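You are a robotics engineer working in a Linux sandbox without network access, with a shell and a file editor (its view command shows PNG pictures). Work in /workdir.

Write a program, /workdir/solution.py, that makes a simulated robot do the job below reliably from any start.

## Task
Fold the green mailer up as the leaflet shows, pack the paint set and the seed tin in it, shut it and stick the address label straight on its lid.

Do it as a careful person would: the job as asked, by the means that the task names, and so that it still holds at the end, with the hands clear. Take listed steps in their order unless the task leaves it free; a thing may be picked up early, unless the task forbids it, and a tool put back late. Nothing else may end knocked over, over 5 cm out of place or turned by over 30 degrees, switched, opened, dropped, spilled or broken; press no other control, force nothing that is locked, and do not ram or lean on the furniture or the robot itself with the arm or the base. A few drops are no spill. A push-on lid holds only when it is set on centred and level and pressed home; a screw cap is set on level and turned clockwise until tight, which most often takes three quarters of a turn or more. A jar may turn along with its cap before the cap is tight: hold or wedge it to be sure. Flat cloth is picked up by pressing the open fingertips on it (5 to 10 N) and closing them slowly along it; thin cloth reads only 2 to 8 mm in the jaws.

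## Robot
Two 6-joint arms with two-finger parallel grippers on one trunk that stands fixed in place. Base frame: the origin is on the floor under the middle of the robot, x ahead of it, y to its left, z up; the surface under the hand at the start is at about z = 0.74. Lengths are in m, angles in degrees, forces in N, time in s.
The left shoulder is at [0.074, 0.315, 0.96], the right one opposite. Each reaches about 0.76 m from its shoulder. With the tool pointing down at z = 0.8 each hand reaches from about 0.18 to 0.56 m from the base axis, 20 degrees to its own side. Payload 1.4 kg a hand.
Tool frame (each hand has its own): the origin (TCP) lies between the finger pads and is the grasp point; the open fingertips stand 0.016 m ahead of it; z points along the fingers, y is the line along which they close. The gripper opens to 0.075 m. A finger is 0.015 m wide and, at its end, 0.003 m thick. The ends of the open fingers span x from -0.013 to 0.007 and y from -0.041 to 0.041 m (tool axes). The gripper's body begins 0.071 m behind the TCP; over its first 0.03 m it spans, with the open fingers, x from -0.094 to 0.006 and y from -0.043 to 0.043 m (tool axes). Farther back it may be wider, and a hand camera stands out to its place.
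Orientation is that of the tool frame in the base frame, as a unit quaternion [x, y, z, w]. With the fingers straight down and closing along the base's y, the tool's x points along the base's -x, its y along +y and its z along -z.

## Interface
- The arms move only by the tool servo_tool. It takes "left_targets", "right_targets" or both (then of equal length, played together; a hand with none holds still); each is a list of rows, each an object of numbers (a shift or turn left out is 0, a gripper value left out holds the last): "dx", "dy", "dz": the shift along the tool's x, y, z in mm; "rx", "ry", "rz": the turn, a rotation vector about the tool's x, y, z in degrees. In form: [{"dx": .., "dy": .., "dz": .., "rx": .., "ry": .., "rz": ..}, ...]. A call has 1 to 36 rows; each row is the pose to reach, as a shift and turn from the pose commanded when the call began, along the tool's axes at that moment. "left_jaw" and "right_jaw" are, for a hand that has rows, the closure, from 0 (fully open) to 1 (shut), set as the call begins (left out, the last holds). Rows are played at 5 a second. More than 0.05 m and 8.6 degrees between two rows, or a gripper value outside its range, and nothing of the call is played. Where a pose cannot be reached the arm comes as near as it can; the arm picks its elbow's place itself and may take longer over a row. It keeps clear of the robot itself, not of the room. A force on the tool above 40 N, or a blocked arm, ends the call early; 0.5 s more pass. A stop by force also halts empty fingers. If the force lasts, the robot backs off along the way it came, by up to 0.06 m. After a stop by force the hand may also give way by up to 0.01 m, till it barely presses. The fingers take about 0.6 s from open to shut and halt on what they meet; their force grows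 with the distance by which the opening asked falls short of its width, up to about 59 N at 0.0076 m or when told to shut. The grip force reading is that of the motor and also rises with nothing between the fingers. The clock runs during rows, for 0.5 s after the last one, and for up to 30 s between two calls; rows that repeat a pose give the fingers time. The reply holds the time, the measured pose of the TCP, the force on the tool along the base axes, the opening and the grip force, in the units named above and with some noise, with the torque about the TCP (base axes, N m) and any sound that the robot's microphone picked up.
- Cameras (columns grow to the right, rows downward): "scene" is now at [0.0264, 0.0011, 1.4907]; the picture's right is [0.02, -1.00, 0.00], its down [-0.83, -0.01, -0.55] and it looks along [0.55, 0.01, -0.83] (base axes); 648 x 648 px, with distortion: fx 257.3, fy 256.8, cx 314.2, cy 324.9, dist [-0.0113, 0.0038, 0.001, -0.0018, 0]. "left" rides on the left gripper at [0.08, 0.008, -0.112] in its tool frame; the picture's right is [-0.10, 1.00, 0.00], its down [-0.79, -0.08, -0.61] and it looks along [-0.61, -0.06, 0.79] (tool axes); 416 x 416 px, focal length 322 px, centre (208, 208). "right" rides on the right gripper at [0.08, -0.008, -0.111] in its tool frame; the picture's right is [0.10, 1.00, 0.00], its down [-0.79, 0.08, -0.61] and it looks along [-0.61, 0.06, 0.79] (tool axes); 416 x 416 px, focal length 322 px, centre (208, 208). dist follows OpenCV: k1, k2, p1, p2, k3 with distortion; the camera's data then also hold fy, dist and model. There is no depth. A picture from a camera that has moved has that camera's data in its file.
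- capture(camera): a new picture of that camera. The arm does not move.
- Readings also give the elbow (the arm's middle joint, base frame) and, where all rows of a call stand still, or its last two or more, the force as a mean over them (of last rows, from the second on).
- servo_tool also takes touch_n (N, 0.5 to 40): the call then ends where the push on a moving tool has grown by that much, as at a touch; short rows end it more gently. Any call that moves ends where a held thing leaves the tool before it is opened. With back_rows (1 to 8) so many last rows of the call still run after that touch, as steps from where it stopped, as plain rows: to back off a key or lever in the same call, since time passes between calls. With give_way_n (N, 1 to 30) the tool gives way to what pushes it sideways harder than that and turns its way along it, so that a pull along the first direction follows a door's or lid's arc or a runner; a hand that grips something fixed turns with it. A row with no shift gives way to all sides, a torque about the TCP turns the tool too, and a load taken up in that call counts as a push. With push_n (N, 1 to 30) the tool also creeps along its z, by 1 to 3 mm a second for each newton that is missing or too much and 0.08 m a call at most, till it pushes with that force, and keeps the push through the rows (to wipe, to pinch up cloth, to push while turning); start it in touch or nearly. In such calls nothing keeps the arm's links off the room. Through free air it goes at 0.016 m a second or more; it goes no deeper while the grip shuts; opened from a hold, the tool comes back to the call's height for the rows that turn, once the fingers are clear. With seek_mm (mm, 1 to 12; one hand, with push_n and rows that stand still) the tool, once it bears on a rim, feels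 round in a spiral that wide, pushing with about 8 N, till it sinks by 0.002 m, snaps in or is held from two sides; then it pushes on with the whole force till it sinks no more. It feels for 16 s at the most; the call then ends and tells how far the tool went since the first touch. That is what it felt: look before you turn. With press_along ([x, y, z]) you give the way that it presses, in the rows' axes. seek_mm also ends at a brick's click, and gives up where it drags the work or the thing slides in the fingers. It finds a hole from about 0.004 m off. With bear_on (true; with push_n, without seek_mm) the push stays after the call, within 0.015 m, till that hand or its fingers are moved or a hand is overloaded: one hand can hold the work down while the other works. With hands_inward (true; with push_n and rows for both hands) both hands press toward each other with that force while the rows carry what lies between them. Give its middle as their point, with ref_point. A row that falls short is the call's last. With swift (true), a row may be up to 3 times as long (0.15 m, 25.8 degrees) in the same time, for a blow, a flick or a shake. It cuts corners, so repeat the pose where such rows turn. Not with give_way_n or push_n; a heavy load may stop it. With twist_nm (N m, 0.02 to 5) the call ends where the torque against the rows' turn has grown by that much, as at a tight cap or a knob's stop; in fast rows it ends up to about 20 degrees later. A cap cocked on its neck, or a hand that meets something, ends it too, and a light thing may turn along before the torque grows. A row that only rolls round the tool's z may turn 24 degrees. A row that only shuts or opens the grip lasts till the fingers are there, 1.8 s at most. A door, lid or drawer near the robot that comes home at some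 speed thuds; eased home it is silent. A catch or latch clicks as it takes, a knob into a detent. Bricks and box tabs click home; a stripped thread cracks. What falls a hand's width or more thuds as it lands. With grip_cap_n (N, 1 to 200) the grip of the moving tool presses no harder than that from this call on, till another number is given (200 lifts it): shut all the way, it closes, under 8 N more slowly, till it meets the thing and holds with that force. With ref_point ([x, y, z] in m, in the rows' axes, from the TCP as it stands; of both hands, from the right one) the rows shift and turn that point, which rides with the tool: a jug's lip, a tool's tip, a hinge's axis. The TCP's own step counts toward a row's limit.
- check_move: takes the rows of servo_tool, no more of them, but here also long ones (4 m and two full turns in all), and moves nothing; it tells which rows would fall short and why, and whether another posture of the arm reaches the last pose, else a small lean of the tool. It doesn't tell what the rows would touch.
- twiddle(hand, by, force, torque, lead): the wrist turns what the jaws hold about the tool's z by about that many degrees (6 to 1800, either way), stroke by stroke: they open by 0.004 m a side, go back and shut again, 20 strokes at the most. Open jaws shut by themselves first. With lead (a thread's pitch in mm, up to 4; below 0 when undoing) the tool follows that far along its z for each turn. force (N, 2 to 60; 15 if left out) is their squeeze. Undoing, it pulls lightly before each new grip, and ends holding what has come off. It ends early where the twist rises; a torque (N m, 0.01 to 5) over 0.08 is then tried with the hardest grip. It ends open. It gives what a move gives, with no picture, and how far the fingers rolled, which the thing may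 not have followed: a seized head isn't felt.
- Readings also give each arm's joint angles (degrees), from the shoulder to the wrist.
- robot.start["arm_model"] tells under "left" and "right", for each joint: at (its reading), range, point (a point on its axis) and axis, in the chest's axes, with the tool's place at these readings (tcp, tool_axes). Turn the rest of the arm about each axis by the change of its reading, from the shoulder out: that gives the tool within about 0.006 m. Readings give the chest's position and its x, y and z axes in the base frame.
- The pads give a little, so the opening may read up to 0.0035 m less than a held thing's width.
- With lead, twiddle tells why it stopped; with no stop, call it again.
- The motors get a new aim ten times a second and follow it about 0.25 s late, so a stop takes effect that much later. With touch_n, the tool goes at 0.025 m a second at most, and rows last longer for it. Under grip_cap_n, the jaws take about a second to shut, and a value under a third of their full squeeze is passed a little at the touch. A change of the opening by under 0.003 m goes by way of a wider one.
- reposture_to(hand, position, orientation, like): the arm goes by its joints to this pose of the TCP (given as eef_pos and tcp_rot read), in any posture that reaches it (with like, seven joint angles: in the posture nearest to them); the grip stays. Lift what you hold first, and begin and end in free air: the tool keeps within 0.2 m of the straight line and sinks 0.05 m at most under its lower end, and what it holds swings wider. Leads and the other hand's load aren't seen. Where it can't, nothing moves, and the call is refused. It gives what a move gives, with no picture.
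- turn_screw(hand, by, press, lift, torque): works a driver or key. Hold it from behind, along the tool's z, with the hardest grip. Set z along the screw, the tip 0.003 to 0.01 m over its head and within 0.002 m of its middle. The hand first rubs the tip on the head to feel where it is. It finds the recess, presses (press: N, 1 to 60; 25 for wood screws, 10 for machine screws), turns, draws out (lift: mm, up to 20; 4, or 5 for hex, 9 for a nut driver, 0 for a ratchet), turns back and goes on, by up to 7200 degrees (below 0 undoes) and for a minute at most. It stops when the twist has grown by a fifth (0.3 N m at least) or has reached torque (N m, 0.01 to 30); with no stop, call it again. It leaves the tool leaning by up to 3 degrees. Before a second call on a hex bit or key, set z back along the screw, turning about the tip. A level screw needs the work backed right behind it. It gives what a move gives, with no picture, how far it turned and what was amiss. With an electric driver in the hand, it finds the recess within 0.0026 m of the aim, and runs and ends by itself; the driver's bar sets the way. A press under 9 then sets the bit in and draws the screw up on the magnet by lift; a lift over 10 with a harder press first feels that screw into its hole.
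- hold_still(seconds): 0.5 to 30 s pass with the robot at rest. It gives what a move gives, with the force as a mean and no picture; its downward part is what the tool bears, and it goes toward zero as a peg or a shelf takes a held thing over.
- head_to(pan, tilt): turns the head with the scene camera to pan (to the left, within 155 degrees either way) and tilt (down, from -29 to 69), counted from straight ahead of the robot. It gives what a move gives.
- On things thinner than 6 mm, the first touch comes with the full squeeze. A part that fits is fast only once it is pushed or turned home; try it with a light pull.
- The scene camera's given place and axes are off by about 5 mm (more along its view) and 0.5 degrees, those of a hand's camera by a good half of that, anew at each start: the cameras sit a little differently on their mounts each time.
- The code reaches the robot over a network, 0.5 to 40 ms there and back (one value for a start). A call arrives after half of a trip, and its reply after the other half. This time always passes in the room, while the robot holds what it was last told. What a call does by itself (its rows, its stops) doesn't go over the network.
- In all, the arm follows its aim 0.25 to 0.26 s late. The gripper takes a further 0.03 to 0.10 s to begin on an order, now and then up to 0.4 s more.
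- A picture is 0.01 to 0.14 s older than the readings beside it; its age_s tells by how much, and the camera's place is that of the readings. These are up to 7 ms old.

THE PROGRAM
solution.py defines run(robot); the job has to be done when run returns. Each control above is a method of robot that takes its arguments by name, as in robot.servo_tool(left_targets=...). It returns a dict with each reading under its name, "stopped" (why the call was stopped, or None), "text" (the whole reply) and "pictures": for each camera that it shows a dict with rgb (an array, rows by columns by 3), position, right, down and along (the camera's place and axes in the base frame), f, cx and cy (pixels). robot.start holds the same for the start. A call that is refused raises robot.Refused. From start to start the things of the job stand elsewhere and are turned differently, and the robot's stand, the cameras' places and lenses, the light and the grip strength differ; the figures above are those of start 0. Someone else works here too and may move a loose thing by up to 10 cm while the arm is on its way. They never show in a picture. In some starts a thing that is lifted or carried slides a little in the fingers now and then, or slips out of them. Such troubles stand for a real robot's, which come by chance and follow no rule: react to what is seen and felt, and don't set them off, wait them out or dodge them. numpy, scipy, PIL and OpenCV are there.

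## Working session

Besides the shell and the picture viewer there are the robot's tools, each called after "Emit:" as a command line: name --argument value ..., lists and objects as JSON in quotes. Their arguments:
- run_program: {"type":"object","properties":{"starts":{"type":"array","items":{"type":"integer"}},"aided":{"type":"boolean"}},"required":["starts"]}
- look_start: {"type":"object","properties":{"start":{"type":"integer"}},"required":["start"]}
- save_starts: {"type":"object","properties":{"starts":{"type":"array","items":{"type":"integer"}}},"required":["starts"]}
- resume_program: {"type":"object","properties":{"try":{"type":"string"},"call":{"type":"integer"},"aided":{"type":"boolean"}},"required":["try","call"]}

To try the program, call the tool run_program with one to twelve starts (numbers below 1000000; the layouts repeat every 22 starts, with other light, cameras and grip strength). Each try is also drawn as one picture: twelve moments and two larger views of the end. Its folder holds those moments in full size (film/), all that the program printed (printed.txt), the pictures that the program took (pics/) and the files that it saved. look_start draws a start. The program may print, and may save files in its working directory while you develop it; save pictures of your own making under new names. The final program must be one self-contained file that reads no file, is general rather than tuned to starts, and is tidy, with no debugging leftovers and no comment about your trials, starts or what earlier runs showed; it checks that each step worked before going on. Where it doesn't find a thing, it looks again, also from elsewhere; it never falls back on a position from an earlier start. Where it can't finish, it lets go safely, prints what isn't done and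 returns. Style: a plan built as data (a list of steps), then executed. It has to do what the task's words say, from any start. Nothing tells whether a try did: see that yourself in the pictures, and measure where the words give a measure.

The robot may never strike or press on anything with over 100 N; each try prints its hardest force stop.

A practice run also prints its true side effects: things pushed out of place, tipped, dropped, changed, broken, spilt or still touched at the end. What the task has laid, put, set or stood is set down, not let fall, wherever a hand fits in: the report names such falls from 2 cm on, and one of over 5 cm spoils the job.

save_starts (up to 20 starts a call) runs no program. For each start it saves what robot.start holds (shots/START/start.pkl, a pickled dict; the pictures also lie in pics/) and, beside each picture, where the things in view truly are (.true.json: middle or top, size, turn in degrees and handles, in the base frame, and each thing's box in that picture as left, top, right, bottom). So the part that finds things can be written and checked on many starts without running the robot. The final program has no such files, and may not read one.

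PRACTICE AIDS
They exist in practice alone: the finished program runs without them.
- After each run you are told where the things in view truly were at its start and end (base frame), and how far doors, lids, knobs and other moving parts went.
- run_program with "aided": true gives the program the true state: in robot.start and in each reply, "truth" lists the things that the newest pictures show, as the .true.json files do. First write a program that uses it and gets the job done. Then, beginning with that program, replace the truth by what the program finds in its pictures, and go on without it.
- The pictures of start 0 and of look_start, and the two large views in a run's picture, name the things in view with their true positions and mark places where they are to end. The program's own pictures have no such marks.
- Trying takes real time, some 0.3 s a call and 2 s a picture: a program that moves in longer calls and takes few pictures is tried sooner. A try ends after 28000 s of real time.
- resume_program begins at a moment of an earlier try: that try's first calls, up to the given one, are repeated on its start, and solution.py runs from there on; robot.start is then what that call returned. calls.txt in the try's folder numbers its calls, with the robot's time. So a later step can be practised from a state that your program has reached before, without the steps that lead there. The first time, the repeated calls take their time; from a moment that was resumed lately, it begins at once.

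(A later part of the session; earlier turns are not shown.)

```bash
cd /workdir && cat src/a_base.py src/d_cell.py
```

```text
"""Folds the green mailer, packs the paint set and the seed tin, shuts the lid and labels it.

Lengths are in m and poses are 4 x 4 matrices in the base frame, unless a name or a comment says
otherwise. Places on the mailer are in mm: x to its right, y towards its lid, z up from the table.
"""
from collections import namedtuple
from functools import partial

import cv2
import numpy as np
from scipy.ndimage import map_coordinates
from scipy.spatial.transform import Rotation

TABLE = 0.74
HANDS = ('left', 'right')
OTHER = {'left': 'right', 'right': 'left'}
SIDE = {'left': -1, 'right': 1}          # along the mailer's x
MM = 0.001


class Trouble(Exception):
    """A step did not go as planned."""


# ------------------------------------------------------------------------------------- geometry

def unit(v):
    v = np.asarray(v, float)
    return v / np.maximum(np.linalg.norm(v, axis=-1, keepdims=True), 1e-12)


def cos_sin(degrees):
    return np.cos(np.radians(degrees)), np.sin(np.radians(degrees))


def wrap(degrees, period=360):
    return (degrees + period / 2) % period - period / 2


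def shift(*xyz):
    xyz = np.asarray(xyz[0] if len(xyz) == 1 else xyz, float)
    pose = np.tile(np.eye(4), xyz.shape[:-1] + (1, 1))
    pose[..., :3, 3] = xyz
    return pose


def turn(axis, degrees):
    i, j = {'x': (1, 2), 'y': (2, 0), 'z': (0, 1)}[axis]
    c, s = cos_sin(degrees)
    pose = np.tile(np.eye(4), np.shape(c) + (1, 1))
    pose[..., i, i], pose[..., i, j], pose[..., j, i], pose[..., j, j] = c, -s, s, c
    return pose


def rigid(move, rotation_vector):
    pose = shift(move)
    pose[:3, :3] = cv2.Rodrigues(np.radians(np.asarray(rotation_vector, float)))[0]
    return pose


def rotation_vector(pose):
    return Rotation.from_matrix(pose[..., :3, :3]).as_rotvec(degrees=True)


def inverse(pose):
    return np.linalg.inv(pose)


def apply(pose, points):
    points = np.asarray(points, float)
    if points.ndim == 1:
        return pose[..., :3, :3] @ points + pose[..., :3, 3]
    return points @ np.swapaxes(pose[..., :3, :3], -1, -2) + pose[..., None, :3, 3]


def between(a, b, share, pivot=(0, 0, 0)):
    """Poses on the way from a to b, with the pivot (given in their frame) on a straight line."""
    share = np.asarray(share, float)[:, None]
    poses = shift(apply(a, pivot) * (1 - share) + apply(b, pivot) * share)
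    poses[:, :3, :3] = a[:3, :3] @ Rotation.from_rotvec(
        share * rotation_vector(inverse(a) @ b), degrees=True).as_matrix()
    return poses @ shift(-np.asarray(pivot, float))


def yaw_of(pose):
    return np.degrees(np.arctan2(pose[1, 0], pose[0, 0]))


class Block(namedtuple('Block', 'pose size')):
    def distance(self, points):
        beyond = np.abs(apply(inverse(self.pose), points)) - np.asarray(self.size) / 2
        return np.linalg.norm(np.maximum(beyond, 0), axis=-1) + np.minimum(beyond.max(-1), 0)


# ----------------------------------------------------------------------------------------- arms

class Arm:
    """Kinematics and shape of one arm. Joint angles are in degrees and alike for both arms.

    `error` holds what the motors' readings miss: 6 joint offsets, the shift (mm) and tilt of the
    arm's foot, the shift (mm) and turn of the hand's camera, and 4 joints' sag per N m."""

    LOW = np.array([-140, -80, 22, -85, -85, -114])
    HIGH = np.array([140, 112, 170, 85, 85, 114])
    STIFFNESS = np.radians([80, 80, 80, 10, 10, 10])        # N m a degree, of the motors
    GIVE = np.array([0.15, 0.06, 0.07, 0.5, 0.6, 0.5])      # degrees an N m, beyond the motors
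    FRICTION = np.array([0.13, 0.38, 0.22, 0.15, 0.12, 0.15])   # degrees by which a joint lags
    SPREAD = np.array([2.5] * 6 + [10, 10, 5, 0.7, 0.7] + [2.5] * 3 + [0.5] * 3 + [0.1, 0.1, 0.3, 0.3])
    # Balls (x, y, z, radius in mm, tool frame) that fill one shut finger and the gripper's body.
    FINGER = np.array([(0, 1.5, 12, 3), (-3, 2, 3, 5), (-8, 2.5, -9, 7), (-14, 4, -24, 10),
                       (-8, 6, -46, 8), (-30, 6, -42, 11), (-52, 6, -52, 10)])
    BODY = np.array([(x, y, -82, 14) for x in (-6, -82) for y in (-32, -11, 11, 32)] +
                    [(-44, -18, -85, 27), (-44, 18, -85, 27), (-44, 0, -125, 34), (15, 0, -121, 9),
                     (40, 0, -121, 9), (62, 0, -121, 10), (87, 0, -121, 23), (-44, 0, -166, 36)])

    def __init__(self, hand):
        self.foot = shift(0.06, -0.3 * SIDE[hand], 0.96)
        self.error = np.zeros(len(self.SPREAD))

    def links(self, q):
        q = np.moveaxis(np.asarray(q, float), -1, 0)
        frames = [self.foot @ turn('z', q[0])]
        frames.append(frames[-1] @ shift(0.02, 0, 0) @ turn('y', q[1]))
        frames.append(frames[-1] @ shift(0, 0, 0.264) @ turn('y', q[2]))
        frames.append(frames[-1] @ shift(-0.06, 0, 0.245) @ turn('y', q[3]))
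        frames.append(frames[-1] @ shift(0, 0, 0.074) @ turn('x', q[4]))
        frames.append(frames[-1] @ turn('z', q[5]))
        frames.append(frames[-1] @ shift(0.044, 0, 0.1663))
        return frames

    def read_pose(self, q):
        return self.links(q)[-1]

    def read_joints(self, pose):
        """Joint angles at which the motors read this pose; NaN where it is too far away."""
        wrist = apply(pose, (-0.044, 0, -0.1663)) - self.foot[:3, 3]
        swing = np.degrees(np.arctan2(wrist[..., 1], wrist[..., 0]))
        m = turn('z', -swing) @ pose
        pitch = np.arctan2(m[..., 0, 2], m[..., 2, 2]) % (2 * np.pi)
        out = np.hypot(wrist[..., 0], wrist[..., 1]) - 0.02 - 0.074 * np.sin(pitch)
        up = wrist[..., 2] - 0.074 * np.cos(pitch)
        upper, fore = 0.264, np.hypot(0.06, 0.245)
        with np.errstate(invalid='ignore'):
            bend = np.arccos((out ** 2 + up ** 2 - upper ** 2 - fore ** 2) / (2 * upper * fore))
        shoulder = np.arctan2(out, up) - np.arctan2(fore * np.sin(bend), upper + fore * np.cos(bend))
        elbow = bend + np.arctan2(0.06, 0.245)
        rest = (shoulder, elbow, pitch - shoulder - elbow, -np.arcsin(np.clip(m[..., 1, 2], -1, 1)),
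                np.arctan2(m[..., 1, 0], m[..., 1, 1]))
        return np.stack([swing] + [np.degrees(a) for a in rest], -1)

    @staticmethod
    def levers(frames, point):
        """Torque on each joint for a unit force at the point: (..., 6, 3)."""
        return np.stack([np.cross(f[..., :3, axis], point - f[..., :3, 3])
                         for f, axis in zip(frames, (2, 1, 1, 1, 0, 2))], -2)

    def joint_error(self, q, error):
        frames = self.links(q)
        weight = -self.levers(frames, apply(frames[5], (0, 0, 0.04)))[..., 2] * [0, 22, 18, 11, 9, 0]
        return error[:6] + weight * (self.GIVE + np.r_[0, error[17:21], 0])

    def foot_error(self, error):
        return self.foot @ rigid(error[6:9] * MM, [*error[9:11], 0]) @ inverse(self.foot)

    def pose(self, q, error=None):
        """Where the tool truly is when the motors read q."""
        error = self.error if error is None else error
        return self.foot_error(error) @ self.read_pose(q + self.joint_error(q, error))

    def joints(self, pose):
        q = self.read_joints(inverse(self.foot_error(self.error)) @ pose)
        return q - self.joint_error(q, self.error)

    def slack(self, q):
        """Degrees to the nearest end of a joint's range."""
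        return np.nan_to_num(np.minimum(q - self.LOW, self.HIGH - q).min(-1), nan=-90)

    def lead(self, q, force):
        """How far the command must lie beyond q for the fingertips to push with this force."""
        frames = self.links(q)
        torque = (self.levers(frames, apply(frames[-1], (0, 0, 0.012))) * np.asarray(force)[..., None, :]).sum(-1)
        return torque * (1 / self.STIFFNESS + self.GIVE)

    def push(self, q, command):
        """The force with which the fingertips push, from how far the joints trail their command."""
        frames = self.links(q)
        weight = 1 / np.array([0.4, 0.6, 0.6, 0.07, 0.07, 0.07])
        levers = self.levers(frames, apply(frames[-1], (0, 0, 0.012)))
        return np.linalg.lstsq(levers * weight[:, None], (command - q) * self.STIFFNESS * weight, rcond=None)[0]

    def balls(self, q, opening):
        """Centres and radii of balls that fill the arm: fingers in pairs from their tips, then the rest."""
        frames = self.links(q + self.joint_error(q, self.error))
        finger = self.FINGER + [0, opening / 2, 0, 0]
        hand = np.vstack([np.stack([finger, finger * [1, -1, 1, 1]], 1).reshape(-1, 4), self.BODY]) * MM
        wrist = np.array([(0.04, 0, 0.074, 0.034), (-0.03, 0, 0.045, 0.026), (0, 0, 0, 0.048)])
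        fore = np.array([(-0.06, 0, z, 0.038) for z in (0.2, 0.15, 0.1, 0.05)] + [(0, 0, 0, 0.055)])
        parts = ((frames[6], hand), (frames[3], wrist), (frames[2], fore))
        foot = self.foot_error(self.error)
        return (np.concatenate([apply(foot @ f, b[:, :3]) for f, b in parts], -2),
                np.concatenate([b[:, 3] for _, b in parts]))


# --------------------------------------------------------------------------------------- mailer

CARD = 2.8
Panel = namedtuple('Panel', 'parent hinge outline')


def make_panels():
    """Each panel's parent, hinge frame (x along the crease, y into the panel) and flat outline."""
    def both(half):
        return half + [(-x, y) for x, y in half[::-1]]

    ear = [(90, 58.7), (137, 58.7), (142.2, 63), (142.2, 102.5), (118, 115.7), (90, 117.4)]
    wing = [(82, 122), (100, 127.5), (113, 136.7), (126, 151.5), (136, 169.5), (136, 204), (82, 223)]
    rows = [('base', None, 0, 0, 0, both([(93.1, -56.5), (93.1, 56.5)])),
            ('front wall', 'base', 0, -56.5, 180, both([(90, -119.5), (90, -56.5)])),
            ('back wall', 'base', 0, 56.5, 0, both([(90, 56.5), (90, 119.6)])),
            ('lid', 'back wall', 0, 119.6, 0, both([(82, 119.6), (82, 229)])),
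            ('tuck flap', 'lid', 0, 229, 0, both([(77, 229), (77, 268), (71, 280), (59, 285.3)]))]
    for side, s in SIDE.items():
        for name, parent, x, y, outline in (
                ('front ear', 'front wall', 90, -88, [(x, -y) for x, y in ear]),
                ('back ear', 'back wall', 90, 88, ear),
                ('outer wall', 'base', 93.1, 0, [(93.1, -57.7), (156.4, -57.7), (156.4, 57.7), (93.1, 57.7)]),
                ('wall top', side + ' outer wall', 156.4, 0, [(156.4, -53.4), (163, -53.3), (163, 53.3), (156.4, 53.4)]),
                ('inner wall', side + ' wall top', 163, 0, [(163, -53.3), (225.6, -51.3), (225.6, 51.3), (163, 53.3)]),
                ('lid wing', 'lid', 82, 187, wing)):
            rows.append((f'{side} {name}', parent, s * x, y, -90 * s, [(s * x, y) for x, y in outline]))
    panels = {}
    for name, parent, x, y, heading, outline in rows:
        hinge = shift(x * MM, y * MM, CARD / 2 * MM) @ turn('z', heading)
        corners = apply(inverse(hinge), np.c_[outline, np.full(len(outline), CARD / 2)] * MM)
        if cv2.contourArea(corners[:, :2].astype(np.float32), True) < 0:
            corners = corners[::-1]
        panels[name] = Panel(parent, hinge, corners)
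    return panels


PANELS = make_panels()
STEP_TO = {name: inverse(PANELS[p.parent].hinge) @ p.hinge for name, p in PANELS.items() if p.parent}


class Mailer(dict):
    """The mailer's state: 'x', 'y' (mm, base frame), 'yaw', each crease's angle by its panel, and
    'rear', the angle by which its base stands up from the front crease."""

    def __missing__(self, key):
        return 0.0

    def changed(self, changes):
        return Mailer({**self, **changes})

    @property
    def pose(self):
        return shift(self['x'] * MM, self['y'] * MM, TABLE) @ turn('z', self['yaw'])

    def at(self, *xyz):
        """The mailer's frame, moved to a place given in mm."""
        return self.pose @ shift(np.array(xyz, float) * MM)

    def frames(self):
        """Each panel's frame: x along its crease, y towards its far edge, z out of its inner face."""
        pivot = PANELS['front wall'].hinge
        frames = {'base': self.pose @ pivot @ turn('x', -self['rear']) @ inverse(pivot) @ PANELS['base'].hinge}
        for (name, step), fold in zip(STEP_TO.items(), turn('x', [self[name] for name in STEP_TO])):
            frames[name] = frames[PANELS[name].parent] @ step @ fold
        return frames

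    def distance(self, points, skip=()):
        nearest = np.full(points.shape[:-1], np.inf)
        for name, frame in self.frames().items():
            if name not in skip:
                local = apply(inverse(frame), points)
                nearest = np.minimum(nearest, np.hypot(np.maximum(outside(name, local), 0), local[..., 2]))
        return nearest - CARD / 2 * MM


def outside(name, local):
    """How far points, given in a panel's frame, lie beyond its outline."""
    corners = PANELS[name].outline
    normals = np.cross(unit(np.roll(corners, -1, 0) - corners), (0, 0, 1))
    return (local @ normals.T - (corners * normals).sum(1)).max(-1)


# --------------------------------------------------------------------------------------- motion

DOWN = turn('y', 180)                    # fingers down, hand camera towards the robot
PARK = {hand: shift(0.2, -0.53 * SIDE[hand], 1.0) @ turn('z', -40 * SIDE[hand]) @ DOWN for hand in HANDS}
STAND = Block(shift(0, 0, 0.878), (0.32, 1.0, 0.036))
MAST = Block(shift(-0.02, 0, 1.2), (0.16, 0.14, 0.8))
OPEN = 75                                # mm
TIP = np.array([0, 0, 0.014])
JOINT_STEP = np.array([5, 5, 5, 6.5, 6.5, 7.5])      # degrees a row, in free air
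NO_FORCE = np.zeros(3)
Way = namedtuple('Way', 'pose force', defaults=[NO_FORCE])


class Cell:
    """The robot, with what is known about its arms and the things on the table."""

    def __init__(self, robot):
        self.robot, self.reply = robot, robot.start
        self.arms = {hand: Arm(hand) for hand in HANDS}
        self.mounts = {hand: inverse(self.read_pose(hand)) @ given_pose(robot.start['pictures'][hand])
                       for hand in HANDS}
        self.opening = {hand: robot.start[hand + '_grip_width'] / MM for hand in HANDS}
        self.command, self.aim, self.force, self.lag = {}, {}, {}, {}
        self.scene_error = np.eye(4)
        self.blocks = {'stand': STAND, 'mast': MAST}
        self.mailer = None
        self.sounds = []
        self.forget_commands(HANDS)

    def read_pose(self, hand):
        pose = shift(self.reply[hand + '_eef_pos'])
        pose[:3, :3] = Rotation.from_quat(self.reply[hand + '_tcp_rot']).as_matrix()
        return pose

    def joints(self, hand):
        return self.arms[hand].read_joints(self.read_pose(hand))

    def pose(self, hand):
        return self.arms[hand].pose(self.joints(hand))

    def aimed(self, hand):
        return self.arms[hand].pose(self.aim[hand])

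    def push(self, hand):
        arm = self.arms[hand]
        return arm.push(self.joints(hand), arm.read_joints(self.command[hand]) - self.lag[hand] * arm.FRICTION)

    def grip(self, hand):
        return self.reply[hand + '_grip_width'] / MM

    def forget_commands(self, hands):
        for hand in hands:
            self.command[hand], self.aim[hand] = self.read_pose(hand), self.joints(hand)
            self.force[hand], self.lag[hand] = NO_FORCE, np.zeros(6)

    def wait(self, seconds):
        self.reply = self.robot.hold_still(seconds=seconds)

    def look(self, camera):
        picture = self.robot.capture(camera=camera)['pictures'][camera]
        joints = {hand: self.joints(hand) for hand in HANDS}
        if camera in HANDS:
            joints[camera] = self.arms[camera].read_joints(given_pose(picture) @ inverse(self.mounts[camera]))
            pose = self.eye(camera, joints[camera], self.arms[camera].error)
        else:
            pose = given_pose(picture) @ self.scene_error
        view = View(picture, pose, [self.arms[hand].balls(joints[hand], self.grip(hand)) for hand in HANDS])
        view.joints = joints.get(camera)
        return view

    def eye(self, hand, q, error):
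        return self.arms[hand].pose(q, error) @ self.mounts[hand] @ rigid(error[11:14] * MM, error[14:17])

    def room(self, hand, q, opening, mailer=None, touching=False, skip=()):
        """The arm's least distance from the table, the things on it and the mailer. With `touching`
        the ends of the fingers may be at the table and the mailer."""
        centres, radii = self.arms[hand].balls(np.nan_to_num(q), opening)
        gaps = centres[..., 2] - TABLE
        if mailer:
            gaps = np.minimum(gaps, mailer.distance(centres, skip))
        if touching:
            gaps[..., :8] += np.repeat([0.1, 0.016, 0.011, 0.005], 2)
        for name, block in self.blocks.items():
            if name not in skip:
                gaps = np.minimum(gaps, block.distance(centres))
        return (gaps - radii).min(-1)

    def apart(self, q, opening=None):
        (a, a_radii), (b, b_radii) = [self.arms[hand].balls(q[hand], (opening or self.opening)[hand]) for hand in HANDS]
        squares = (a * a).sum(-1)[..., None] + (b * b).sum(-1)[..., None, :] - 2 * a @ np.swapaxes(b, -1, -2)
        return (np.sqrt(np.abs(squares)) - a_radii[:, None] - b_radii).min((-1, -2))

    def play(self, tracks, jaws=None, **options):
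        """Plays, for each hand given, rows of (joint angles, force); `jaws` are openings in mm."""
        rows = {hand: [] for hand in tracks}
        for hand, track in tracks.items():
            arm, lag = self.arms[hand], self.lag[hand]
            last = self.aim[hand] + arm.lead(self.aim[hand], self.force[hand])
            for q, force in track:
                led = q + arm.lead(q, force)
                if arm.slack(led) < -2:
                    raise Trouble(f'the {hand} hand cannot reach')
                lag, last = np.clip(lag + (led - last) / 0.15, -1, 1), led
                rows[hand].append((arm.read_pose(led + lag * arm.FRICTION), q, force, lag))
        poses = {hand: [self.command[hand]] for hand in tracks}
        for together in zip(*rows.values()):
            steps = [inverse(poses[hand][-1]) @ row[0] for hand, row in zip(rows, together)]
            count = int(max(max(np.linalg.norm(s[:3, 3]) / 0.048, np.linalg.norm(rotation_vector(s)) / 8.2)
                            for s in steps)) + 1
            for hand, row in zip(rows, together):
                poses[hand].extend(between(poses[hand][-1], row[0], np.arange(1, count + 1) / count))
        for hand, opening in (jaws or {}).items():
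            options[hand + '_jaw'] = float(np.clip(1 - opening / OPEN, 0, 1))
        first = 0
        while first < len(poses[hand]) - 1:
            steps = {hand: inverse(path[first]) @ np.array(path[first + 1:first + 37]) for hand, path in poses.items()}
            count = min(np.cumprod(np.linalg.norm(rotation_vector(s), axis=1) < 120).sum() for s in steps.values())
            targets = {hand + '_targets': [dict(zip(('dx', 'dy', 'dz', 'rx', 'ry', 'rz'), map(float, row)))
                                           for row in np.c_[s[:, :3, 3] / MM, rotation_vector(s)][:count]]
                       for hand, s in steps.items()}
            verdict = self.robot.check_move(**targets)['text']
            if 'fall short' in verdict:
                raise Trouble(verdict)
            self.reply = self.robot.servo_tool(**targets, **options)
            self.opening.update(jaws or {})
            self.sounds += [line for line in self.reply['text'].splitlines() if 'click' in line]
            if self.reply['stopped']:
                self.forget_commands(HANDS)
                raise Trouble(self.reply['stopped'])
            if 'out of reach' in self.reply['text']:
                self.forget_commands(tracks)
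                raise Trouble('a move fell short')
            first += count
            for hand in tracks:
                self.command[hand] = poses[hand][first]
                self.aim[hand], self.force[hand] = self.arms[hand].read_joints(self.command[hand]), NO_FORCE
        for hand in tracks:
            _, self.aim[hand], self.force[hand], self.lag[hand] = rows[hand][-1]

    def move(self, ways, speed=0.05, jaws=None, **options):
        """Moves the fingertips of the hands given in straight lines through equally many ways."""
        tracks = {hand: [] for hand in ways}
        last = [Way(self.aimed(hand), self.force[hand]) for hand in ways]
        for together in zip(*ways.values()):
            together = [way if isinstance(way, Way) else Way(way) for way in together]
            count = 1 + int(max(max(np.linalg.norm(apply(b.pose, TIP) - apply(a.pose, TIP)) / (0.2 * speed),
                                    np.linalg.norm(rotation_vector(inverse(a.pose) @ b.pose)) / 5,
                                    np.linalg.norm(b.force - a.force) / 2) for a, b in zip(last, together)))
            share = np.arange(1, count + 1) / count
            for hand, a, b in zip(ways, last, together):
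                tracks[hand] += zip(self.arms[hand].joints(between(a.pose, b.pose, share, TIP)),
                                    a.force + np.outer(share, b.force - a.force))
            last = together
        self.play(tracks, jaws, **options)

    def set_jaws(self, hand, opening, rows=3, **options):
        self.play({hand: [(self.aim[hand], self.force[hand])] * rows}, {hand: opening}, **options)

    def travel(self, hand, pose, opening=None):
        """Takes the hand through free air to the pose, round whatever is in the way."""
        arm, start = self.arms[hand], self.aim[hand]
        opening = self.opening[hand] if opening is None else opening
        widest = {**self.opening, hand: max(opening, self.opening[hand])}
        goal = arm.joints(pose)
        if arm.slack(goal) < -2:
            raise Trouble(f'the {hand} hand cannot reach')

        def room(q):
            return np.minimum(self.room(hand, q, widest[hand], self.mailer), self.apart({**self.aim, hand: q}, widest))

        def line(stops, step):
            return np.vstack([np.linspace(a, b, 2 + int(np.abs(b - a).max() / step))[1:] for a, b in zip(stops, stops[1:])])

        def shortfall(stops):
            q = np.vstack([start, line(stops, 1.5)])
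            gaps, tips = room(q), apply(arm.read_pose(q), TIP)
            wanted = np.minimum.reduce([np.full(len(q), 0.025)] + [
                gaps[end] - 0.003 + 0.2 * np.linalg.norm(tips - tips[end], axis=1) for end in (0, -1)])
            return (wanted - gaps).max()

        random = np.random.default_rng(0)
        ends = (self.aimed(hand), pose)
        routes = [[start, goal]]
        for size in np.linspace(0.03, 0.25, 300):
            vias = [arm.joints(shift(size * (random.normal(0, 0.4, 3) + (0, 0, 0.7))) @ end
                               @ shift(0, 0, -size * random.random())) for end in ends]
            if random.random() < 0.3:
                vias.insert(1, arm.joints(PARK[hand]) * 0.5 + (start + goal) / 4 + random.normal(0, 15, 6))
            routes.append([start] + [via for via in vias if arm.slack(via) > 0 and random.random() < 0.8] + [goal])
        routes.sort(key=lambda stops: len(line(stops, 1.5)))
        best = (np.inf, None)
        for stops in routes:
            best = min(best, (shortfall(stops), stops), key=lambda pair: pair[0])
            if best[0] <= 0:
                break
        if best[0] > 0.012:
            raise Trouble(f'the {hand} hand has no free way')
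        path = np.vstack([start, line(best[1], 1)])
        stretched = np.interp(path[1:, 2], (22, 50), (3, 1))     # a stretched arm reads haste as force
        rows = np.r_[0, np.cumsum(np.abs(np.diff(path, axis=0) / JOINT_STEP).max(1) * stretched)]
        when = np.r_[0.4, np.arange(1.2, rows[-1], 1), rows[-1], rows[-1]]
        self.play({hand: [(q, NO_FORCE) for q in np.transpose([np.interp(when, rows, q) for q in path.T])]},
                  {hand: opening})

    def park(self, *hands):
        for hand in hands or HANDS:
            if np.abs(self.aimed(hand) - PARK[hand]).max() > 0.05:
                self.travel(hand, PARK[hand])
```

```bash
cd /workdir && cat src/f_touch.py src/g_fold.py dev/wrap.py
```

```text
# ----------------------------------------------------------------------------- planning of touches

def make_attitudes():
    """Orientations of the tool, from fingers straight down to nearly level."""
    rows = [(heading, lean, roll - heading) for lean in range(0, 90, 10)
            for heading in np.linspace(0, 360, max(1, 4 * round(8 * cos_sin(lean)[1])), endpoint=False)
            for roll in range(0, 360, 15)]
    heading, lean, roll = np.array(rows).T
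    return turn('z', heading) @ turn('y', lean) @ turn('z', roll) @ DOWN


def make_hull():
    """Points along the edges of the shut fingers, from TIP."""
    z = np.arange(16, -42, -2)
    back, front, thick = (np.interp(-z, (-16, 0, 22, 48), sizes)
                          for sizes in ((-6, -19, -42, -88), (5, 5.5, 6, 6), (2.4, 4.8, 12, 24)))
    return np.vstack([np.c_[x, side * thick, z] for x in (back, front) for side in (1, -1)]) * MM - TIP


ATTITUDES, HULL = make_attitudes(), make_hull()

# The fingertips at a spot (x, y of the flat mailer, gap) behind a panel's outer face, pushing with
# so many newtons; without a panel, at a place (x, y, z) in the mailer's frame.
Touch = namedtuple('Touch', 'mailer panel spot push', defaults=[0])


def reach_for(touch, attitudes):
    """The tool's poses for a touch, its force, and how awkwardly the fingers meet the card."""
    hull = apply(attitudes, HULL)
    if touch.panel:
        frame = touch.mailer.frames()[touch.panel]
        spot = apply(inverse(PANELS[touch.panel].hinge), np.array([*touch.spot[:2], CARD / 2]) * MM)
        local = hull @ frame[:3, :3] + spot
        depth = (local[..., 2] - 3 * np.maximum(outside(touch.panel, local), 0)).max(-1).clip(0)
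        tips = apply(frame, spot) - np.outer(depth + (CARD / 2 + touch.spot[2]) * MM, frame[:3, 2])
        sunk = (TABLE - tips[:, 2] - hull[..., 2].min(-1)).clip(0)
        tips[:, 2] += sunk
        force, awkward = frame[:3, 2] * touch.push, (depth / 0.03) ** 2 + (sunk / 0.02) ** 2
    else:
        tips = touch.mailer.at(*touch.spot)[:3, 3] - np.outer(hull[..., 2].min(-1), (0, 0, 1))
        force, awkward = np.array([0, 0, -touch.push]), np.zeros(len(attitudes))
    return shift(tips) @ attitudes @ shift(-TIP), force, awkward


def lack(value, least, plenty):
    return ((plenty - value) / (plenty - least)).clip(0) ** 2


def strain(cell, hand, poses, force, mailers, other_ways=(), opening=0):
    """How ill each pose suits the arm: 0 with reach and room to spare, about 1 at the limit."""
    arm, other = cell.arms[hand], cell.arms[OTHER[hand]]
    q = arm.joints(poses)
    costs = lack(arm.slack(q), 2, 20)
    live = np.flatnonzero(costs < 1.3)
    q = q[live]
    led = q + arm.lead(q, force)
    sag = np.linalg.norm((arm.read_pose(led) - arm.read_pose(q))[:, :3, 3], axis=1)
    cost = np.maximum(costs[live], lack(arm.slack(led), 1, 10)) + lack(sag, 0.11, 0.03)
    cost += np.max([lack(cell.room(hand, q, opening, mailer, True), 0.003, 0.018) for mailer in mailers], 0)
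    near = np.full(len(q), np.inf)
    for way in other_ways:
        there, jaws = other.joints(way.pose), {hand: opening, OTHER[hand]: 0}
        near = np.minimum.reduce([near, cell.apart({hand: q, OTHER[hand]: there}, jaws),
                                  cell.apart({hand: led, OTHER[hand]: there + other.lead(there, way.force)}, jaws)])
    costs[:] = 99
    costs[live] = cost + lack(near, 0.01, 0.05)
    return costs


def plan_stroke(cell, hand, touches, other_ways=()):
    """Ways through the touches on which the hand has most room and turns least, and the worst strain."""
    attitudes = turn('z', touches[0].mailer['yaw']) @ ATTITUDES
    flat = attitudes[:, :3, :3].reshape(-1, 9).astype(np.float32)
    stages, total, last = [], None, None
    for touch in touches:
        poses, force, awkward = reach_for(touch, attitudes)
        costs = strain(cell, hand, poses, force, [touch.mailer], other_ways) + awkward
        kept, came_from = np.argsort(costs)[:700], None
        if stages:
            sums = total + 0.7 * (3 - flat[kept] @ flat[last].T)
            came_from, total = sums.argmin(1), sums.min(1) + costs[kept]
        else:
            total = costs[kept]
        stages.append((poses[kept], force, costs[kept], came_from))
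        last = kept
    ways, worst, choice = [], 0, total.argmin()
    for poses, force, costs, came_from in stages[::-1]:
        ways.insert(0, Way(poses[choice], force))
        worst = max(worst, costs[choice])
        choice = None if came_from is None else came_from[choice]
    return ways, worst


def plan_hold(cell, hand, spots, force, mailers, other_ways=(), away_from=None):
    """The best way to press the mailer down at one of the spots, and its strain."""
    attitudes = turn('z', cell.mailer['yaw']) @ ATTITUDES[ATTITUDES[:, 2, 2] < -0.6]
    poses = np.vstack([reach_for(Touch(cell.mailer, None, (*spot, CARD)), attitudes)[0] for spot in spots])
    costs = strain(cell, hand, poses, force, mailers, other_ways)
    crowding = 0
    if away_from is not None:
        bodies = apply(poses, Arm.BODY[:, :3] * MM)[:, :, None, :2]
        crowding = lack(np.linalg.norm(bodies - away_from[:, :2], axis=-1).min((1, 2)), 0, 0.15)
    best = (costs + crowding).argmin()
    return Way(poses[best], force), costs[best]


def arc(start, changes, panel, spot, push=0, to_spot=None, step=12):
    """Touches that follow the mailer from a state to that with the changes."""
    count = max(2, int(max(abs(value - start[key]) for key, value in changes.items()) / step) + 2)
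    spots = np.linspace(spot, spot if to_spot is None else to_spot, count)
    return [Touch(start.changed({key: start[key] + share * (value - start[key]) for key, value in changes.items()}),
                  panel, spot, newtons)
            for share, spot, newtons in zip(np.linspace(0, 1, count), spots, np.linspace(*np.resize(push, 2), count))]


def plan_pair(cell, hand, touches, spots, held=None):
    """A stroke of the hand and a hold of the other one that keep clear of each other, and their strain."""
    mailers, force = [touch.mailer for touch in touches[:held]], np.array([0, 0, -14])
    tips = np.array([reach_for(touch, DOWN[None])[0][0, :3, 3] for touch in touches])
    hold, _ = plan_hold(cell, OTHER[hand], spots[:1], force, mailers, away_from=tips)
    ways, worst = plan_stroke(cell, hand, touches, [hold])
    hold, cost = plan_hold(cell, OTHER[hand], spots, force, mailers, ways[::2] + ways[-1:])
    return ways, hold, max(worst, cost)


def plan_prise(cell, hand, panel, edge, spots):
    """A function that gives the ways on which a finger's pad bears on a flat panel's cut edge, the
    other hand's hold against that, and the worst strain."""
    along, radius, _ = apply(inverse(PANELS[panel].hinge), np.array([*edge, 0]) * MM)
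    hinge = cell.mailer.pose @ PANELS[panel].hinge @ shift(along, 0, -CARD / 2 * MM)
    hold_force = hinge[:3, :3] @ (0, 3, -14)
    hold, _ = plan_hold(cell, OTHER[hand], spots[:1], hold_force, [cell.mailer],
                        away_from=apply(hinge, [(0, 0, 0), (0, radius, 0)]))

    def way(side, tilt, angle, push=0, lift=0, beyond=0, height=0):
        attitude = turn('x', -8) @ turn('z', 90 - 90 * side) @ DOWN @ turn('y', -tilt)
        point = apply(turn('x', angle), (0, radius + beyond * MM, height * MM))
        return Way(hinge @ shift(point) @ attitude @ shift(-5 * MM, -side * 15 * MM, -16 * MM),
                   (hinge @ turn('x', angle))[:3, :3] @ (0, -push, lift))

    def samples(grip):
        return [way(*grip, 0, 0, -3, 12), way(*grip, 0, 10, -3), way(*grip, 25, 10, 2), way(*grip, 55, 4, 2)]

    worst, grip = min((max(strain(cell, hand, w.pose[None], w.force, [cell.mailer], [hold], 30)[0]
                           for w in samples((side, tilt))) + ((tilt - 10) / 60) ** 2, (side, tilt))
                      for side in (1, -1) for tilt in range(0, 41, 5))
    hold, cost = plan_hold(cell, OTHER[hand], spots, hold_force, [cell.mailer], samples(grip))
    return partial(way, *grip), hold, max(worst, cost)


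def plan_look(cell, hand, target, distance, heading, elevation=45):
    """A pose from which the hand's camera sees the target past the fingers, from about the
    direction given, and which leaves the scene camera's sight of it free."""
    arm, cameras = cell.arms[hand], ATTITUDES @ cell.mounts[hand]
    sight = cameras[:, :3, :3] @ unit((0, -0.28, 1))
    poses = shift(target - distance * sight - cameras[:, :3, 3]) @ ATTITUDES
    wanted = -apply(turn('z', heading) @ turn('y', -elevation), (1, 0, 0))
    costs = strain(cell, hand, poses, NO_FORCE, [cell.mailer], opening=OPEN) + 4 * (1 - sight @ wanted)
    best = np.argsort(costs)[:150]
    centres, radii = arm.balls(arm.joints(poses[best]), OPEN)
    ray = unit(np.asarray(cell.robot.start['pictures']['scene']['position']) - target)
    aside = (np.linalg.norm(np.cross(centres - target, ray), axis=-1) - radii).min(-1)
    return poses[best[np.nanargmin(costs[best] + lack(aside, 0.05, 0.17))]]


def watch(cell):
    """Pictures of the mailer from the head and from both sides."""
    target = cell.mailer.at(0, 20, 40)[:3, 3]
    for hand in sorted(HANDS, key=lambda hand: -cell.aimed(hand)[2, 3]):
        cell.travel(hand, plan_look(cell, hand, target, 0.42, -SIDE[hand] * 110))
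    return [cell.look(camera) for camera in ('scene', *HANDS)]


# -------------------------------------------------------------------------------------- folding

FRONT, BACK = 'front wall', 'back wall'


def above(pose, height):
    return shift(0, 0, height * MM) @ pose


def press(cell, hand, way):
    """Sets the shut fingertips down on the card and leans on them."""
    cell.travel(hand, above(way.pose, 20), 0)
    cell.move({hand: [Way(way.pose), Way(way.pose, way.force * (0, 0, 1))]})


def unpress(cell, hand, height=25):
    cell.move({hand: [cell.aimed(hand), above(cell.aimed(hand), height)]})


def stroke(cell, hand, inward, outward, spots):
    """One hand goes through the touches while the other holds the mailer down at one of the spots."""
    ways, hold, worst = plan_pair(cell, hand, inward + outward, spots)
    press(cell, OTHER[hand], hold)
    cell.travel(hand, ways[0].pose, 0)
    cell.move({hand: ways[1:len(inward)]})
    probe(cell, 'in', hand)
    cell.move({hand: ways[len(inward):]}, speed=0.08)
    unpress(cell, OTHER[hand])


def prise(cell, hand, panel, edge, spots, angle):
    """Lifts a flat panel by the friction of a finger's pad on its cut edge: a little under a hard
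    push, then to the angle under a light one. Ends with the pad on the edge; gives the ways' function."""
    way, hold, worst = plan_prise(cell, hand, panel, edge, spots)
    radius = way(90).pose[2, 3] - way(0).pose[2, 3]
    press(cell, OTHER[hand], hold)
    cell.travel(hand, way(0, 0, 0, 12, 25).pose, 30)
    for push, goal in ((9.5, 22), (4.5, angle)):
        cell.move({hand: [way(0, 0, 0, 12), way(0, 0, -3, 12), way(0, 1.5, -3)]})
        floor = cell.pose(hand)[2, 3] + 2 * MM
        cell.move({hand: [way(0, push, -3), way(0, push)], OTHER[hand]: [hold, hold]})
        for nudge in range(14):
            reached = np.degrees(np.arcsin(np.clip((cell.pose(hand)[2, 3] - floor) / radius, 0, 1)))
            probe(cell, f'a{reached:.0f}', hand)
            if reached > goal or np.linalg.norm(cell.push(hand)) < 2:
                break
            cell.move({hand: [way(reached, push, 1.8 + 0.15 * nudge, -0.6 * push, 7)]}, speed=0.02)
        if goal < angle:
            cell.move({hand: [way(reached, 2), way(reached - 10, 0, 0, 12)]})
    return way, reached


def prise_wing(cell, hand):
    s = SIDE[hand]
    way, reached = prise(cell, hand, hand + ' lid wing', (s * 136, 187), [(-s * 50, 187), (-s * 20, 187)], 31)
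    cell.move({hand: [way(reached, 2), way(reached - 10, 0, 0, 20)]})
    unpress(cell, OTHER[hand])


def under_wing(mailer, hand):
    """Touches that slide the fingertips along the table under the lid's raised wing."""
    s = SIDE[hand]
    return [Touch(mailer, None, (s * 155, 187, 20)), Touch(mailer, None, (s * 150, 187, 0), 1),
            Touch(mailer.changed({hand + ' lid wing': 45}), None, (s * 105, 187, 0), 1)]


def crease_front(cell, hand):
    """Rears the mailer up from its front wall, which then stands high enough for a finger."""
    s, spot = SIDE[hand], (SIDE[hand] * 58, 187, 0)
    entry = under_wing(cell.mailer, hand)
    up = arc(entry[-1].mailer.changed({'rear': 6, FRONT: 6, BACK: 4, 'lid': 2}),
             {'rear': 72, FRONT: 72, BACK: 8, 'lid': 4}, 'lid', spot, 1)
    ease = arc(up[-1].mailer, {'rear': 38, FRONT: 38, BACK: 0, 'lid': 0}, 'lid', spot)[1:]
    down = arc(ease[-1].mailer, {'rear': 8}, 'lid', spot)[1:] + [Touch(entry[-1].mailer, None, (s * 160, 187, 10))]
    ways, hold, worst = plan_pair(cell, hand, entry + up + ease + down, [(0, -73), (s * 25, -73)], held=-len(down))
    press(cell, OTHER[hand], hold)
    cell.travel(hand, ways[0].pose, 0)
    cell.move({hand: ways[1:-len(down)]}, speed=0.07)
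    unpress(cell, OTHER[hand], 60)
    cell.move({hand: ways[-len(down):]})
    cell.mailer[FRONT] = 36


def raise_back(cell, hand):
    s, spot = SIDE[hand], (SIDE[hand] * 58, 187, 0)
    entry = under_wing(cell.mailer, hand)
    up = arc(entry[-1].mailer.changed({BACK: 12, 'lid': 5}), {BACK: 100, 'lid': 7}, 'lid', spot, (1.7, 1.2))
    ease = arc(up[-1].mailer, {BACK: 42, 'lid': 0}, 'lid', spot, (1, 0), (s * 58, 187, 12))
    stroke(cell, hand, entry + up, ease + [Touch(ease[-1].mailer, 'lid', (s * 150, 187, 12))],
           [(-s * 40, -10), (-s * 20, -10), (-s * 40, -25), (-s * 20, -25)])
    cell.mailer[BACK] = 45


def stand_front(cell, hand):
    x, mailer = SIDE[hand] * 25, cell.mailer
    up = arc(mailer, {FRONT: 125}, FRONT, (x, -110, 0), (1.5, 3), (x, -104, 0))
    home = Touch(mailer.changed({FRONT: 139}), FRONT, (x, -104, 0), 7)
    ease = arc(up[-1].mailer, {FRONT: 76}, FRONT, (x, -104, 0), (2, 0), (x, -108, 10))
    stroke(cell, hand, [Touch(mailer, FRONT, (x, -122, 10))] + up + [home], ease, [(-x, 35), (-1.4 * x, 30)])
    cell.mailer[FRONT] = 77


def stand_back(cell, hand):
    s, mailer, spot = SIDE[hand], cell.mailer, (SIDE[hand] * 55, 187, 0)
    entry = [Touch(mailer, 'lid', (s * x, 187, 14)) for x in (150, 55)]
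    up = arc(mailer, {BACK: 100, 'lid': 6}, 'lid', spot, (0, 1.1))
    over = arc(up[-1].mailer, {BACK: 128}, 'lid', spot, 1.3, (s * 10, 150, 0))[1:]
    home = Touch(mailer.changed({BACK: 139, 'lid': 8}), 'lid', (s * 10, 150, 0), 3.5)
    ease = arc(up[-1].mailer, {BACK: 72, 'lid': 0}, 'lid', spot, (0.5, 0), (s * 55, 187, 12))
    stroke(cell, hand, entry + up + over + [home], over[::-1] + ease + [Touch(ease[-1].mailer, 'lid', (s * 150, 187, 12))],
           [(-s * 140, 0), (-s * 125, -10), (-s * 175, 0)])
    cell.mailer[BACK] = 74


def fold_ear(cell, hand, wall):
    s, mailer, ear = SIDE[hand], cell.mailer, f"{hand} {wall.split()[0]} ear"
    x, y = s * 130, 80 * (1 if wall == BACK else -1)
    fold = arc(mailer, {ear: 160}, ear, (x, y, 0), 1.1)
    ease = arc(fold[-1].mailer, {ear: 80}, ear, (x, y, 0), 0, (x, y, 10))
    stroke(cell, hand, [Touch(mailer, ear, (s * 150, y, 12)), Touch(mailer, ear, (x, y, 10))] + fold, ease,
           [(-s * 30, 0), (-s * 45, 0), (-s * 30, -y / 4)])
    cell.mailer[ear] = 87

# ===== development wrapper =====
import pickle, sys, traceback, base64, zlib, time
np.set_printoptions(suppress=True, linewidth=200, precision=1)
SH={'front wall':'F','back wall':'B','lid':'lid','tuck flap':'tuck'}
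for s_ in HANDS:
    for n_,k_ in (('front ear','fe'),('back ear','be'),('outer wall','o'),('wall top','t'),('inner wall','i'),('lid wing','w')): SH[s_+' '+n_]=s_[0].upper()+k_
class Spy:
    def __init__(s, r): s.r=r; s.start=r.start; s.Refused=r.Refused; s.n=0; s.truth={}; s.pics=[]; s.t=0; s.fresh=[]; s.note(r.start)
    def note(s, o):
        s.t=o.get('t',s.t)
        if o.get('truth') is not None:
            s.fresh=[t['name'] for t in o['truth']]
            for t in o['truth']: s.truth[t['name']]=t
    def __getattr__(s, k):
        def f(**kw):
            s.n+=1; o=getattr(s.r,k)(**kw); s.note(o)
            for line in o['text'].splitlines():
                if any(w in line for w in ('click','thud','sound','heard','crack')): print('   sound',s.t,line[:100])
            return o
        return f
def true_mailer(cell):
    T=cell.robot.truth; m=Mailer(cell.mailer or {})
    for n in SH:
        if 'green mailer '+n in cell.robot.fresh: m[n]=T['green mailer '+n]['now']
    if 'green mailer' in cell.robot.fresh:
        t=T['green mailer']; d=getattr(cell,'gauge',(0,0,0)); m.update(x=t['centre'][0]*1000+d[0],y=t['centre'][1]*1000+d[1],yaw=t['yaw']+d[2],tilt=t['tilt'])
    return m
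def brief(m): return f"M({m['x']:.0f},{m['y']:.0f},{m['yaw']:.0f}"+(f",t{m['tilt']}" if m['tilt'] else '')+') '+' '.join(f"{SH[n]}={m[n]:.0f}" for n in SH if abs(m[n])>2.4)
def show(cell, tag='', *hands):
    s=f"{cell.robot.t:.0f} #{cell.robot.n} {tag} "; I=inverse(cell.mailer.pose)
    for h in hands:
        s+=f"{h[0]}{np.round(apply(I@cell.pose(h),TIP)/MM).astype(int).tolist()} e{np.round(I[:3,:3]@(apply(cell.pose(h),TIP)-apply(cell.aimed(h),TIP))/MM).astype(int).tolist()} F{np.round(I[:3,:3]@cell.push(h),1).tolist()} w{cell.grip(h):.0f} "
    print((s+(brief(true_mailer(cell)) if cell.robot.truth else '')).replace(', ',','))
_look=Cell.look
def look_(s,c):
    v=_look(s,c); s.robot.pics.append(dict(n=s.robot.n,cam=c,picture=v.lens,pose=v.pose,balls=[s.arms[h].balls(s.joints(h),s.grip(h)) for h in HANDS],mailer=dict(s.mailer or {}),true=dict(true_mailer(s)),truth=dict(s.robot.truth),fresh=s.robot.fresh,tool={h:s.pose(h) for h in HANDS})); return v
Cell.look=look_
def plain(v):
    if isinstance(v,Mailer): return ('@M',{k:float(x) for k,x in v.items()})
    if isinstance(v,Block): return ('@B',plain(v.pose),plain(v.size))
    if isinstance(v,Arm): return ('@A','left' if v.foot[1,3]>0 else 'right',plain(v.error))
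    if isinstance(v,np.ndarray): return ('@N',v.tolist())
    if isinstance(v,np.generic): return v.item()
    if isinstance(v,dict): return {k:plain(x) for k,x in v.items()}
    if isinstance(v,(list,tuple)): return [plain(x) for x in v]
    return v
def rich(v):
    if isinstance(v,tuple):
        if v[0]=='@M': return Mailer(v[1])
        if v[0]=='@B': return Block(rich(v[1]),rich(v[2]))
        if v[0]=='@N': return np.array(v[1])
        a=Arm(v[1]); a.error=rich(v[2]); return a
    if isinstance(v,dict): return {k:rich(x) for k,x in v.items()}
    if isinstance(v,list): return [rich(x) for x in v]
    return v
def mark(cell,name):
    open(f'mark_{name}.txt','w').write(repr((cell.robot.n,plain({k:v for k,v in cell.__dict__.items() if k not in('robot','reply')}))))
    show(cell,'== '+str(name))
def run(robot):
    spy=Spy(robot); out=sys.stdout; sys.stdout=open('out.txt','w',buffering=1)
    try:
        if MARK:
            cell=Cell.__new__(Cell); cell.__dict__.update(rich(MARK[1])); cell.robot=spy; cell.reply=robot.start; spy.n=MARK[0]
            if 'left_eef_pos' not in robot.start: cell.wait(0.5)
        else: cell=Cell(spy)
        main(cell)
    except Exception: print([(f.name,f.lineno) for f in traceback.extract_tb(sys.exc_info()[2])][1:], repr(sys.exc_info()[1])[:400])
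    sys.stdout.close(); sys.stdout=out
    pickle.dump(spy.pics,open('views.pkl','wb'))
def peek(cell,tag,*hands,cams=('scene',),keep=False):
    for c in cams:
        cell.look(c)
        if cell.robot.truth: cell.seen=true_mailer(cell)
        if keep and cell.robot.truth: cell.mailer=cell.seen
    show(cell,tag,*hands)
def att(cell,pose):
    R=inverse(cell.mailer.pose)[:3,:3]@pose[:3,:3];z=-R[:,2]
    return f"[lean{np.degrees(np.arccos(min(1,z[2]))):.0f}@{np.degrees(np.arctan2(z[1],z[0])):.0f} cam@{np.degrees(np.arctan2(R[1,0],R[0,0])):.0f}]"
def told(cell,tag,plan):
    ways,hold,c=plan;A=[att(cell,w.pose) for w in ways]
    print(tag,f'strain {c:.2f} hold',att(cell,hold.pose),(apply(inverse(cell.mailer.pose)@hold.pose,TIP)/MM).round()[:2],'push',*[a for i,a in enumerate(A) if i==0 or a!=A[i-1]]);return ways,hold
def terms(cell,hand,way,mailer,others):
    arm,o=cell.arms[hand],cell.arms[OTHER[hand]];q=arm.joints(way.pose);led=q+arm.lead(q,way.force)
    s=np.minimum(q-arm.LOW,arm.HIGH-q);c,r=arm.balls(np.nan_to_num(q),0);add=np.r_[np.repeat([0.1,0.016,0.011,0.005],2),np.zeros(len(r)-8)]
    G={'table':c[:,2]-TABLE+add-r,**{k:b.distance(c)-r for k,b in cell.blocks.items()},**{SH.get(n,n):mailer.distance(c,[p for p in PANELS if p!=n])+add-r for n in PANELS}}
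    k=min(G,key=lambda k:G[k].min())
    ap=min([min(cell.apart({hand:q,OTHER[hand]:o.joints(w.pose)},dict(left=0,right=0)),cell.apart({hand:led,OTHER[hand]:o.joints(w.pose)+o.lead(o.joints(w.pose),w.force)},dict(left=0,right=0))) for w in others]+[1])
    return f"{att(cell,way.pose)} J{s.argmin()+1}:{s.min():.0f} {k}#{G[k].argmin()}:{G[k].min()/MM:.0f} ap{ap/MM:.0f} sag{np.linalg.norm((arm.read_pose(led)-arm.read_pose(q))[:3,3])/MM:.0f}"
_pp=plan_pair
def plan_pair(cell,hand,touches,*a,**k):
    ways,hold,c=_pp(cell,hand,touches,*a,**k)
    C=[strain(cell,hand,w.pose[None],w.force,[t.mailer],[hold])[0] for w,t in zip(ways,touches)]
    for i in sorted(np.argsort(C)[-2:]):
        if C[i]>0.6: print(f'   way{i} {C[i]:.1f}',terms(cell,hand,ways[i],touches[i].mailer,[hold]))
    C=[strain(cell,OTHER[hand],hold.pose[None],hold.force,[t.mailer],ways)[0] for t in touches[:k.get('held')]];i=np.argmax(C)
    if C[i]>0.6: print(f'   hold{i} {C[i]:.1f}',terms(cell,OTHER[hand],hold,touches[i].mailer,ways))
    told(cell,sys._getframe(2).f_code.co_name,(ways,hold,c))
    return ways,hold,c
def told(cell,tag,plan):
    ways,hold,c=plan;A=[att(cell,ways[i].pose) for i in np.linspace(0,len(ways)-1,4).astype(int)]
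    print(tag,f'strain {c:.2f} hold',att(cell,hold.pose),(apply(inverse(cell.mailer.pose)@hold.pose,TIP)/MM).round()[:2],'push',*[a for i,a in enumerate(A) if i==0 or a!=A[i-1]]);return ways,hold
```

Emit:
resume_program --try "024_start16" --call 82 --aided true

```text
start 16: the program ran to its end; ended at 128 s after 8 calls; force stops 0; side effects: none; picture: runs/032_start16/film.png
truly, at the start (base frame, m): green mailer middle [0.44, 0.021, 0.741], turned -94.0 degrees; paint set middle [0.459, 0.448, 0.758], turned 6.0 degrees; green mailer inside top [0.444, 0.021, 0.743], turned -94.0 degrees; seed tin middle [0.468, 0.358, 0.758], turned 6.0 degrees; address label middle [0.467, -0.293, 0.815], turned -100.0 degrees; green mailer left front ear middle [0.36, 0.141, 0.741], turned to -0.0 degrees (shut 90.0, open 0.0); green mailer left wall top middle [0.45, 0.181, 0.741], turned to 0.0 degrees (shut 90.0, open 0.0); green mailer left inner wall middle [0.452, 0.215, 0.741], turned to 0.0 degrees (shut 90.0, open 0.0); green mailer left outer wall middle [0.447, 0.146, 0.741], turned to -0.0 degrees (shut 90.0, open 0.0); green mailer front wall middle [0.352, 0.026, 0.741], turned to 0.0 degrees (shut 90.0, open 0.0); green mailer left back ear middle [0.533, 0.13, 0.741], turned to 0.0 degrees (shut 90.0, open 0.0); label feeder middle [0.511, -0.301, 0.777], turned -100.0 degrees; gift board middle [0.464, 0.4, 0.744], turned 6.0 degrees; green mailer back wall middle [0.528, 0.016, 0.741], turned to -0.0 degrees (shut 90.0, open 0.0); green mailer right inner wall middle [0.428, -0.173, 0.741], turned to 0.0 degrees (shut 90.0, open 0.0); green mailer right front ear middle [0.346, -0.088, 0.741], turned to -0.0 degrees (shut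 90.0, open 0.0)
truly, at the end (base frame, m): green mailer middle [0.367, 0.021, 0.742], turned -92.0 degrees; paint set middle [0.459, 0.448, 0.758], turned 6.0 degrees; green mailer inside top [0.371, 0.021, 0.743], turned -92.0 degrees; seed tin middle [0.468, 0.358, 0.758], turned 6.0 degrees; address label middle [0.467, -0.293, 0.815], turned -100.0 degrees; green mailer right outer wall middle [0.362, -0.104, 0.741], turned to -0.0 degrees (shut 90.0, open 0.0); green mailer left outer wall middle [0.371, 0.146, 0.742], turned to 0.0 degrees (shut 90.0, open 0.0); green mailer right wall top middle [0.36, -0.138, 0.742], turned to 0.3 degrees (shut 90.0, open 0.0); green mailer left wall top middle [0.373, 0.181, 0.742], turned to 0.4 degrees (shut 90.0, open 0.0); green mailer right inner wall middle [0.359, -0.173, 0.742], turned to -0.0 degrees (shut 90.0, open 0.0); green mailer left inner wall middle [0.374, 0.215, 0.742], turned to -0.0 degrees (shut 90.0, open 0.0); green mailer right back ear middle [0.449, -0.097, 0.742], turned to 0.0 degrees (shut 90.0, open 0.0); green mailer left front ear middle [0.284, 0.14, 0.742], turned to 0.0 degrees (shut 90.0, open 0.0); green mailer left back ear middle [0.458, 0.133, 0.742], turned to 0.0 degrees (shut 90.0, open 0.0); green mailer right front ear middle [0.276, -0.09, 0.742], turned to 0.0 degrees (shut 90.0, open 0.0); green mailer front wall middle [0.279, 0.025, 0.742], turned to 0.0 degrees (shut 90.0, open 0.0)
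truly, parts that move: green mailer left front ear turns from 90 (shut) to 0 (open) degrees: -0 at the start, -0 to -0 on the way, 0 at the end; green mailer left wall top turns from 90 (shut) to 0 (open) degrees: 0 at the start, 0 to 0.4 on the way, 0.4 at the end; green mailer left inner wall turns from 90 (shut) to 0 (open) degrees: 0 at the start, 0 to 0 on the way, -0 at the end; green mailer left outer wall turns from 90 (shut) to 0 (open) degrees: -0 at the start, -0 to -0 on the way, 0 at the end; green mailer front wall turns from 90 (shut) to 0 (open) degrees: 0 at the start, 0 to 0 on the way, 0 at the end; green mailer left back ear turns from 90 (shut) to 0 (open) degrees: 0 at the start, 0 to 0 on the way, 0 at the end; green mailer back wall turns from 90 (shut) to 0 (open) degrees: -0 at the start, -0 to -0 on the way, -0 at the end; green mailer right inner wall turns from 90 (shut) to 0 (open) degrees: 0 at the start, 0 to 0 on the way, -0 at the end
```

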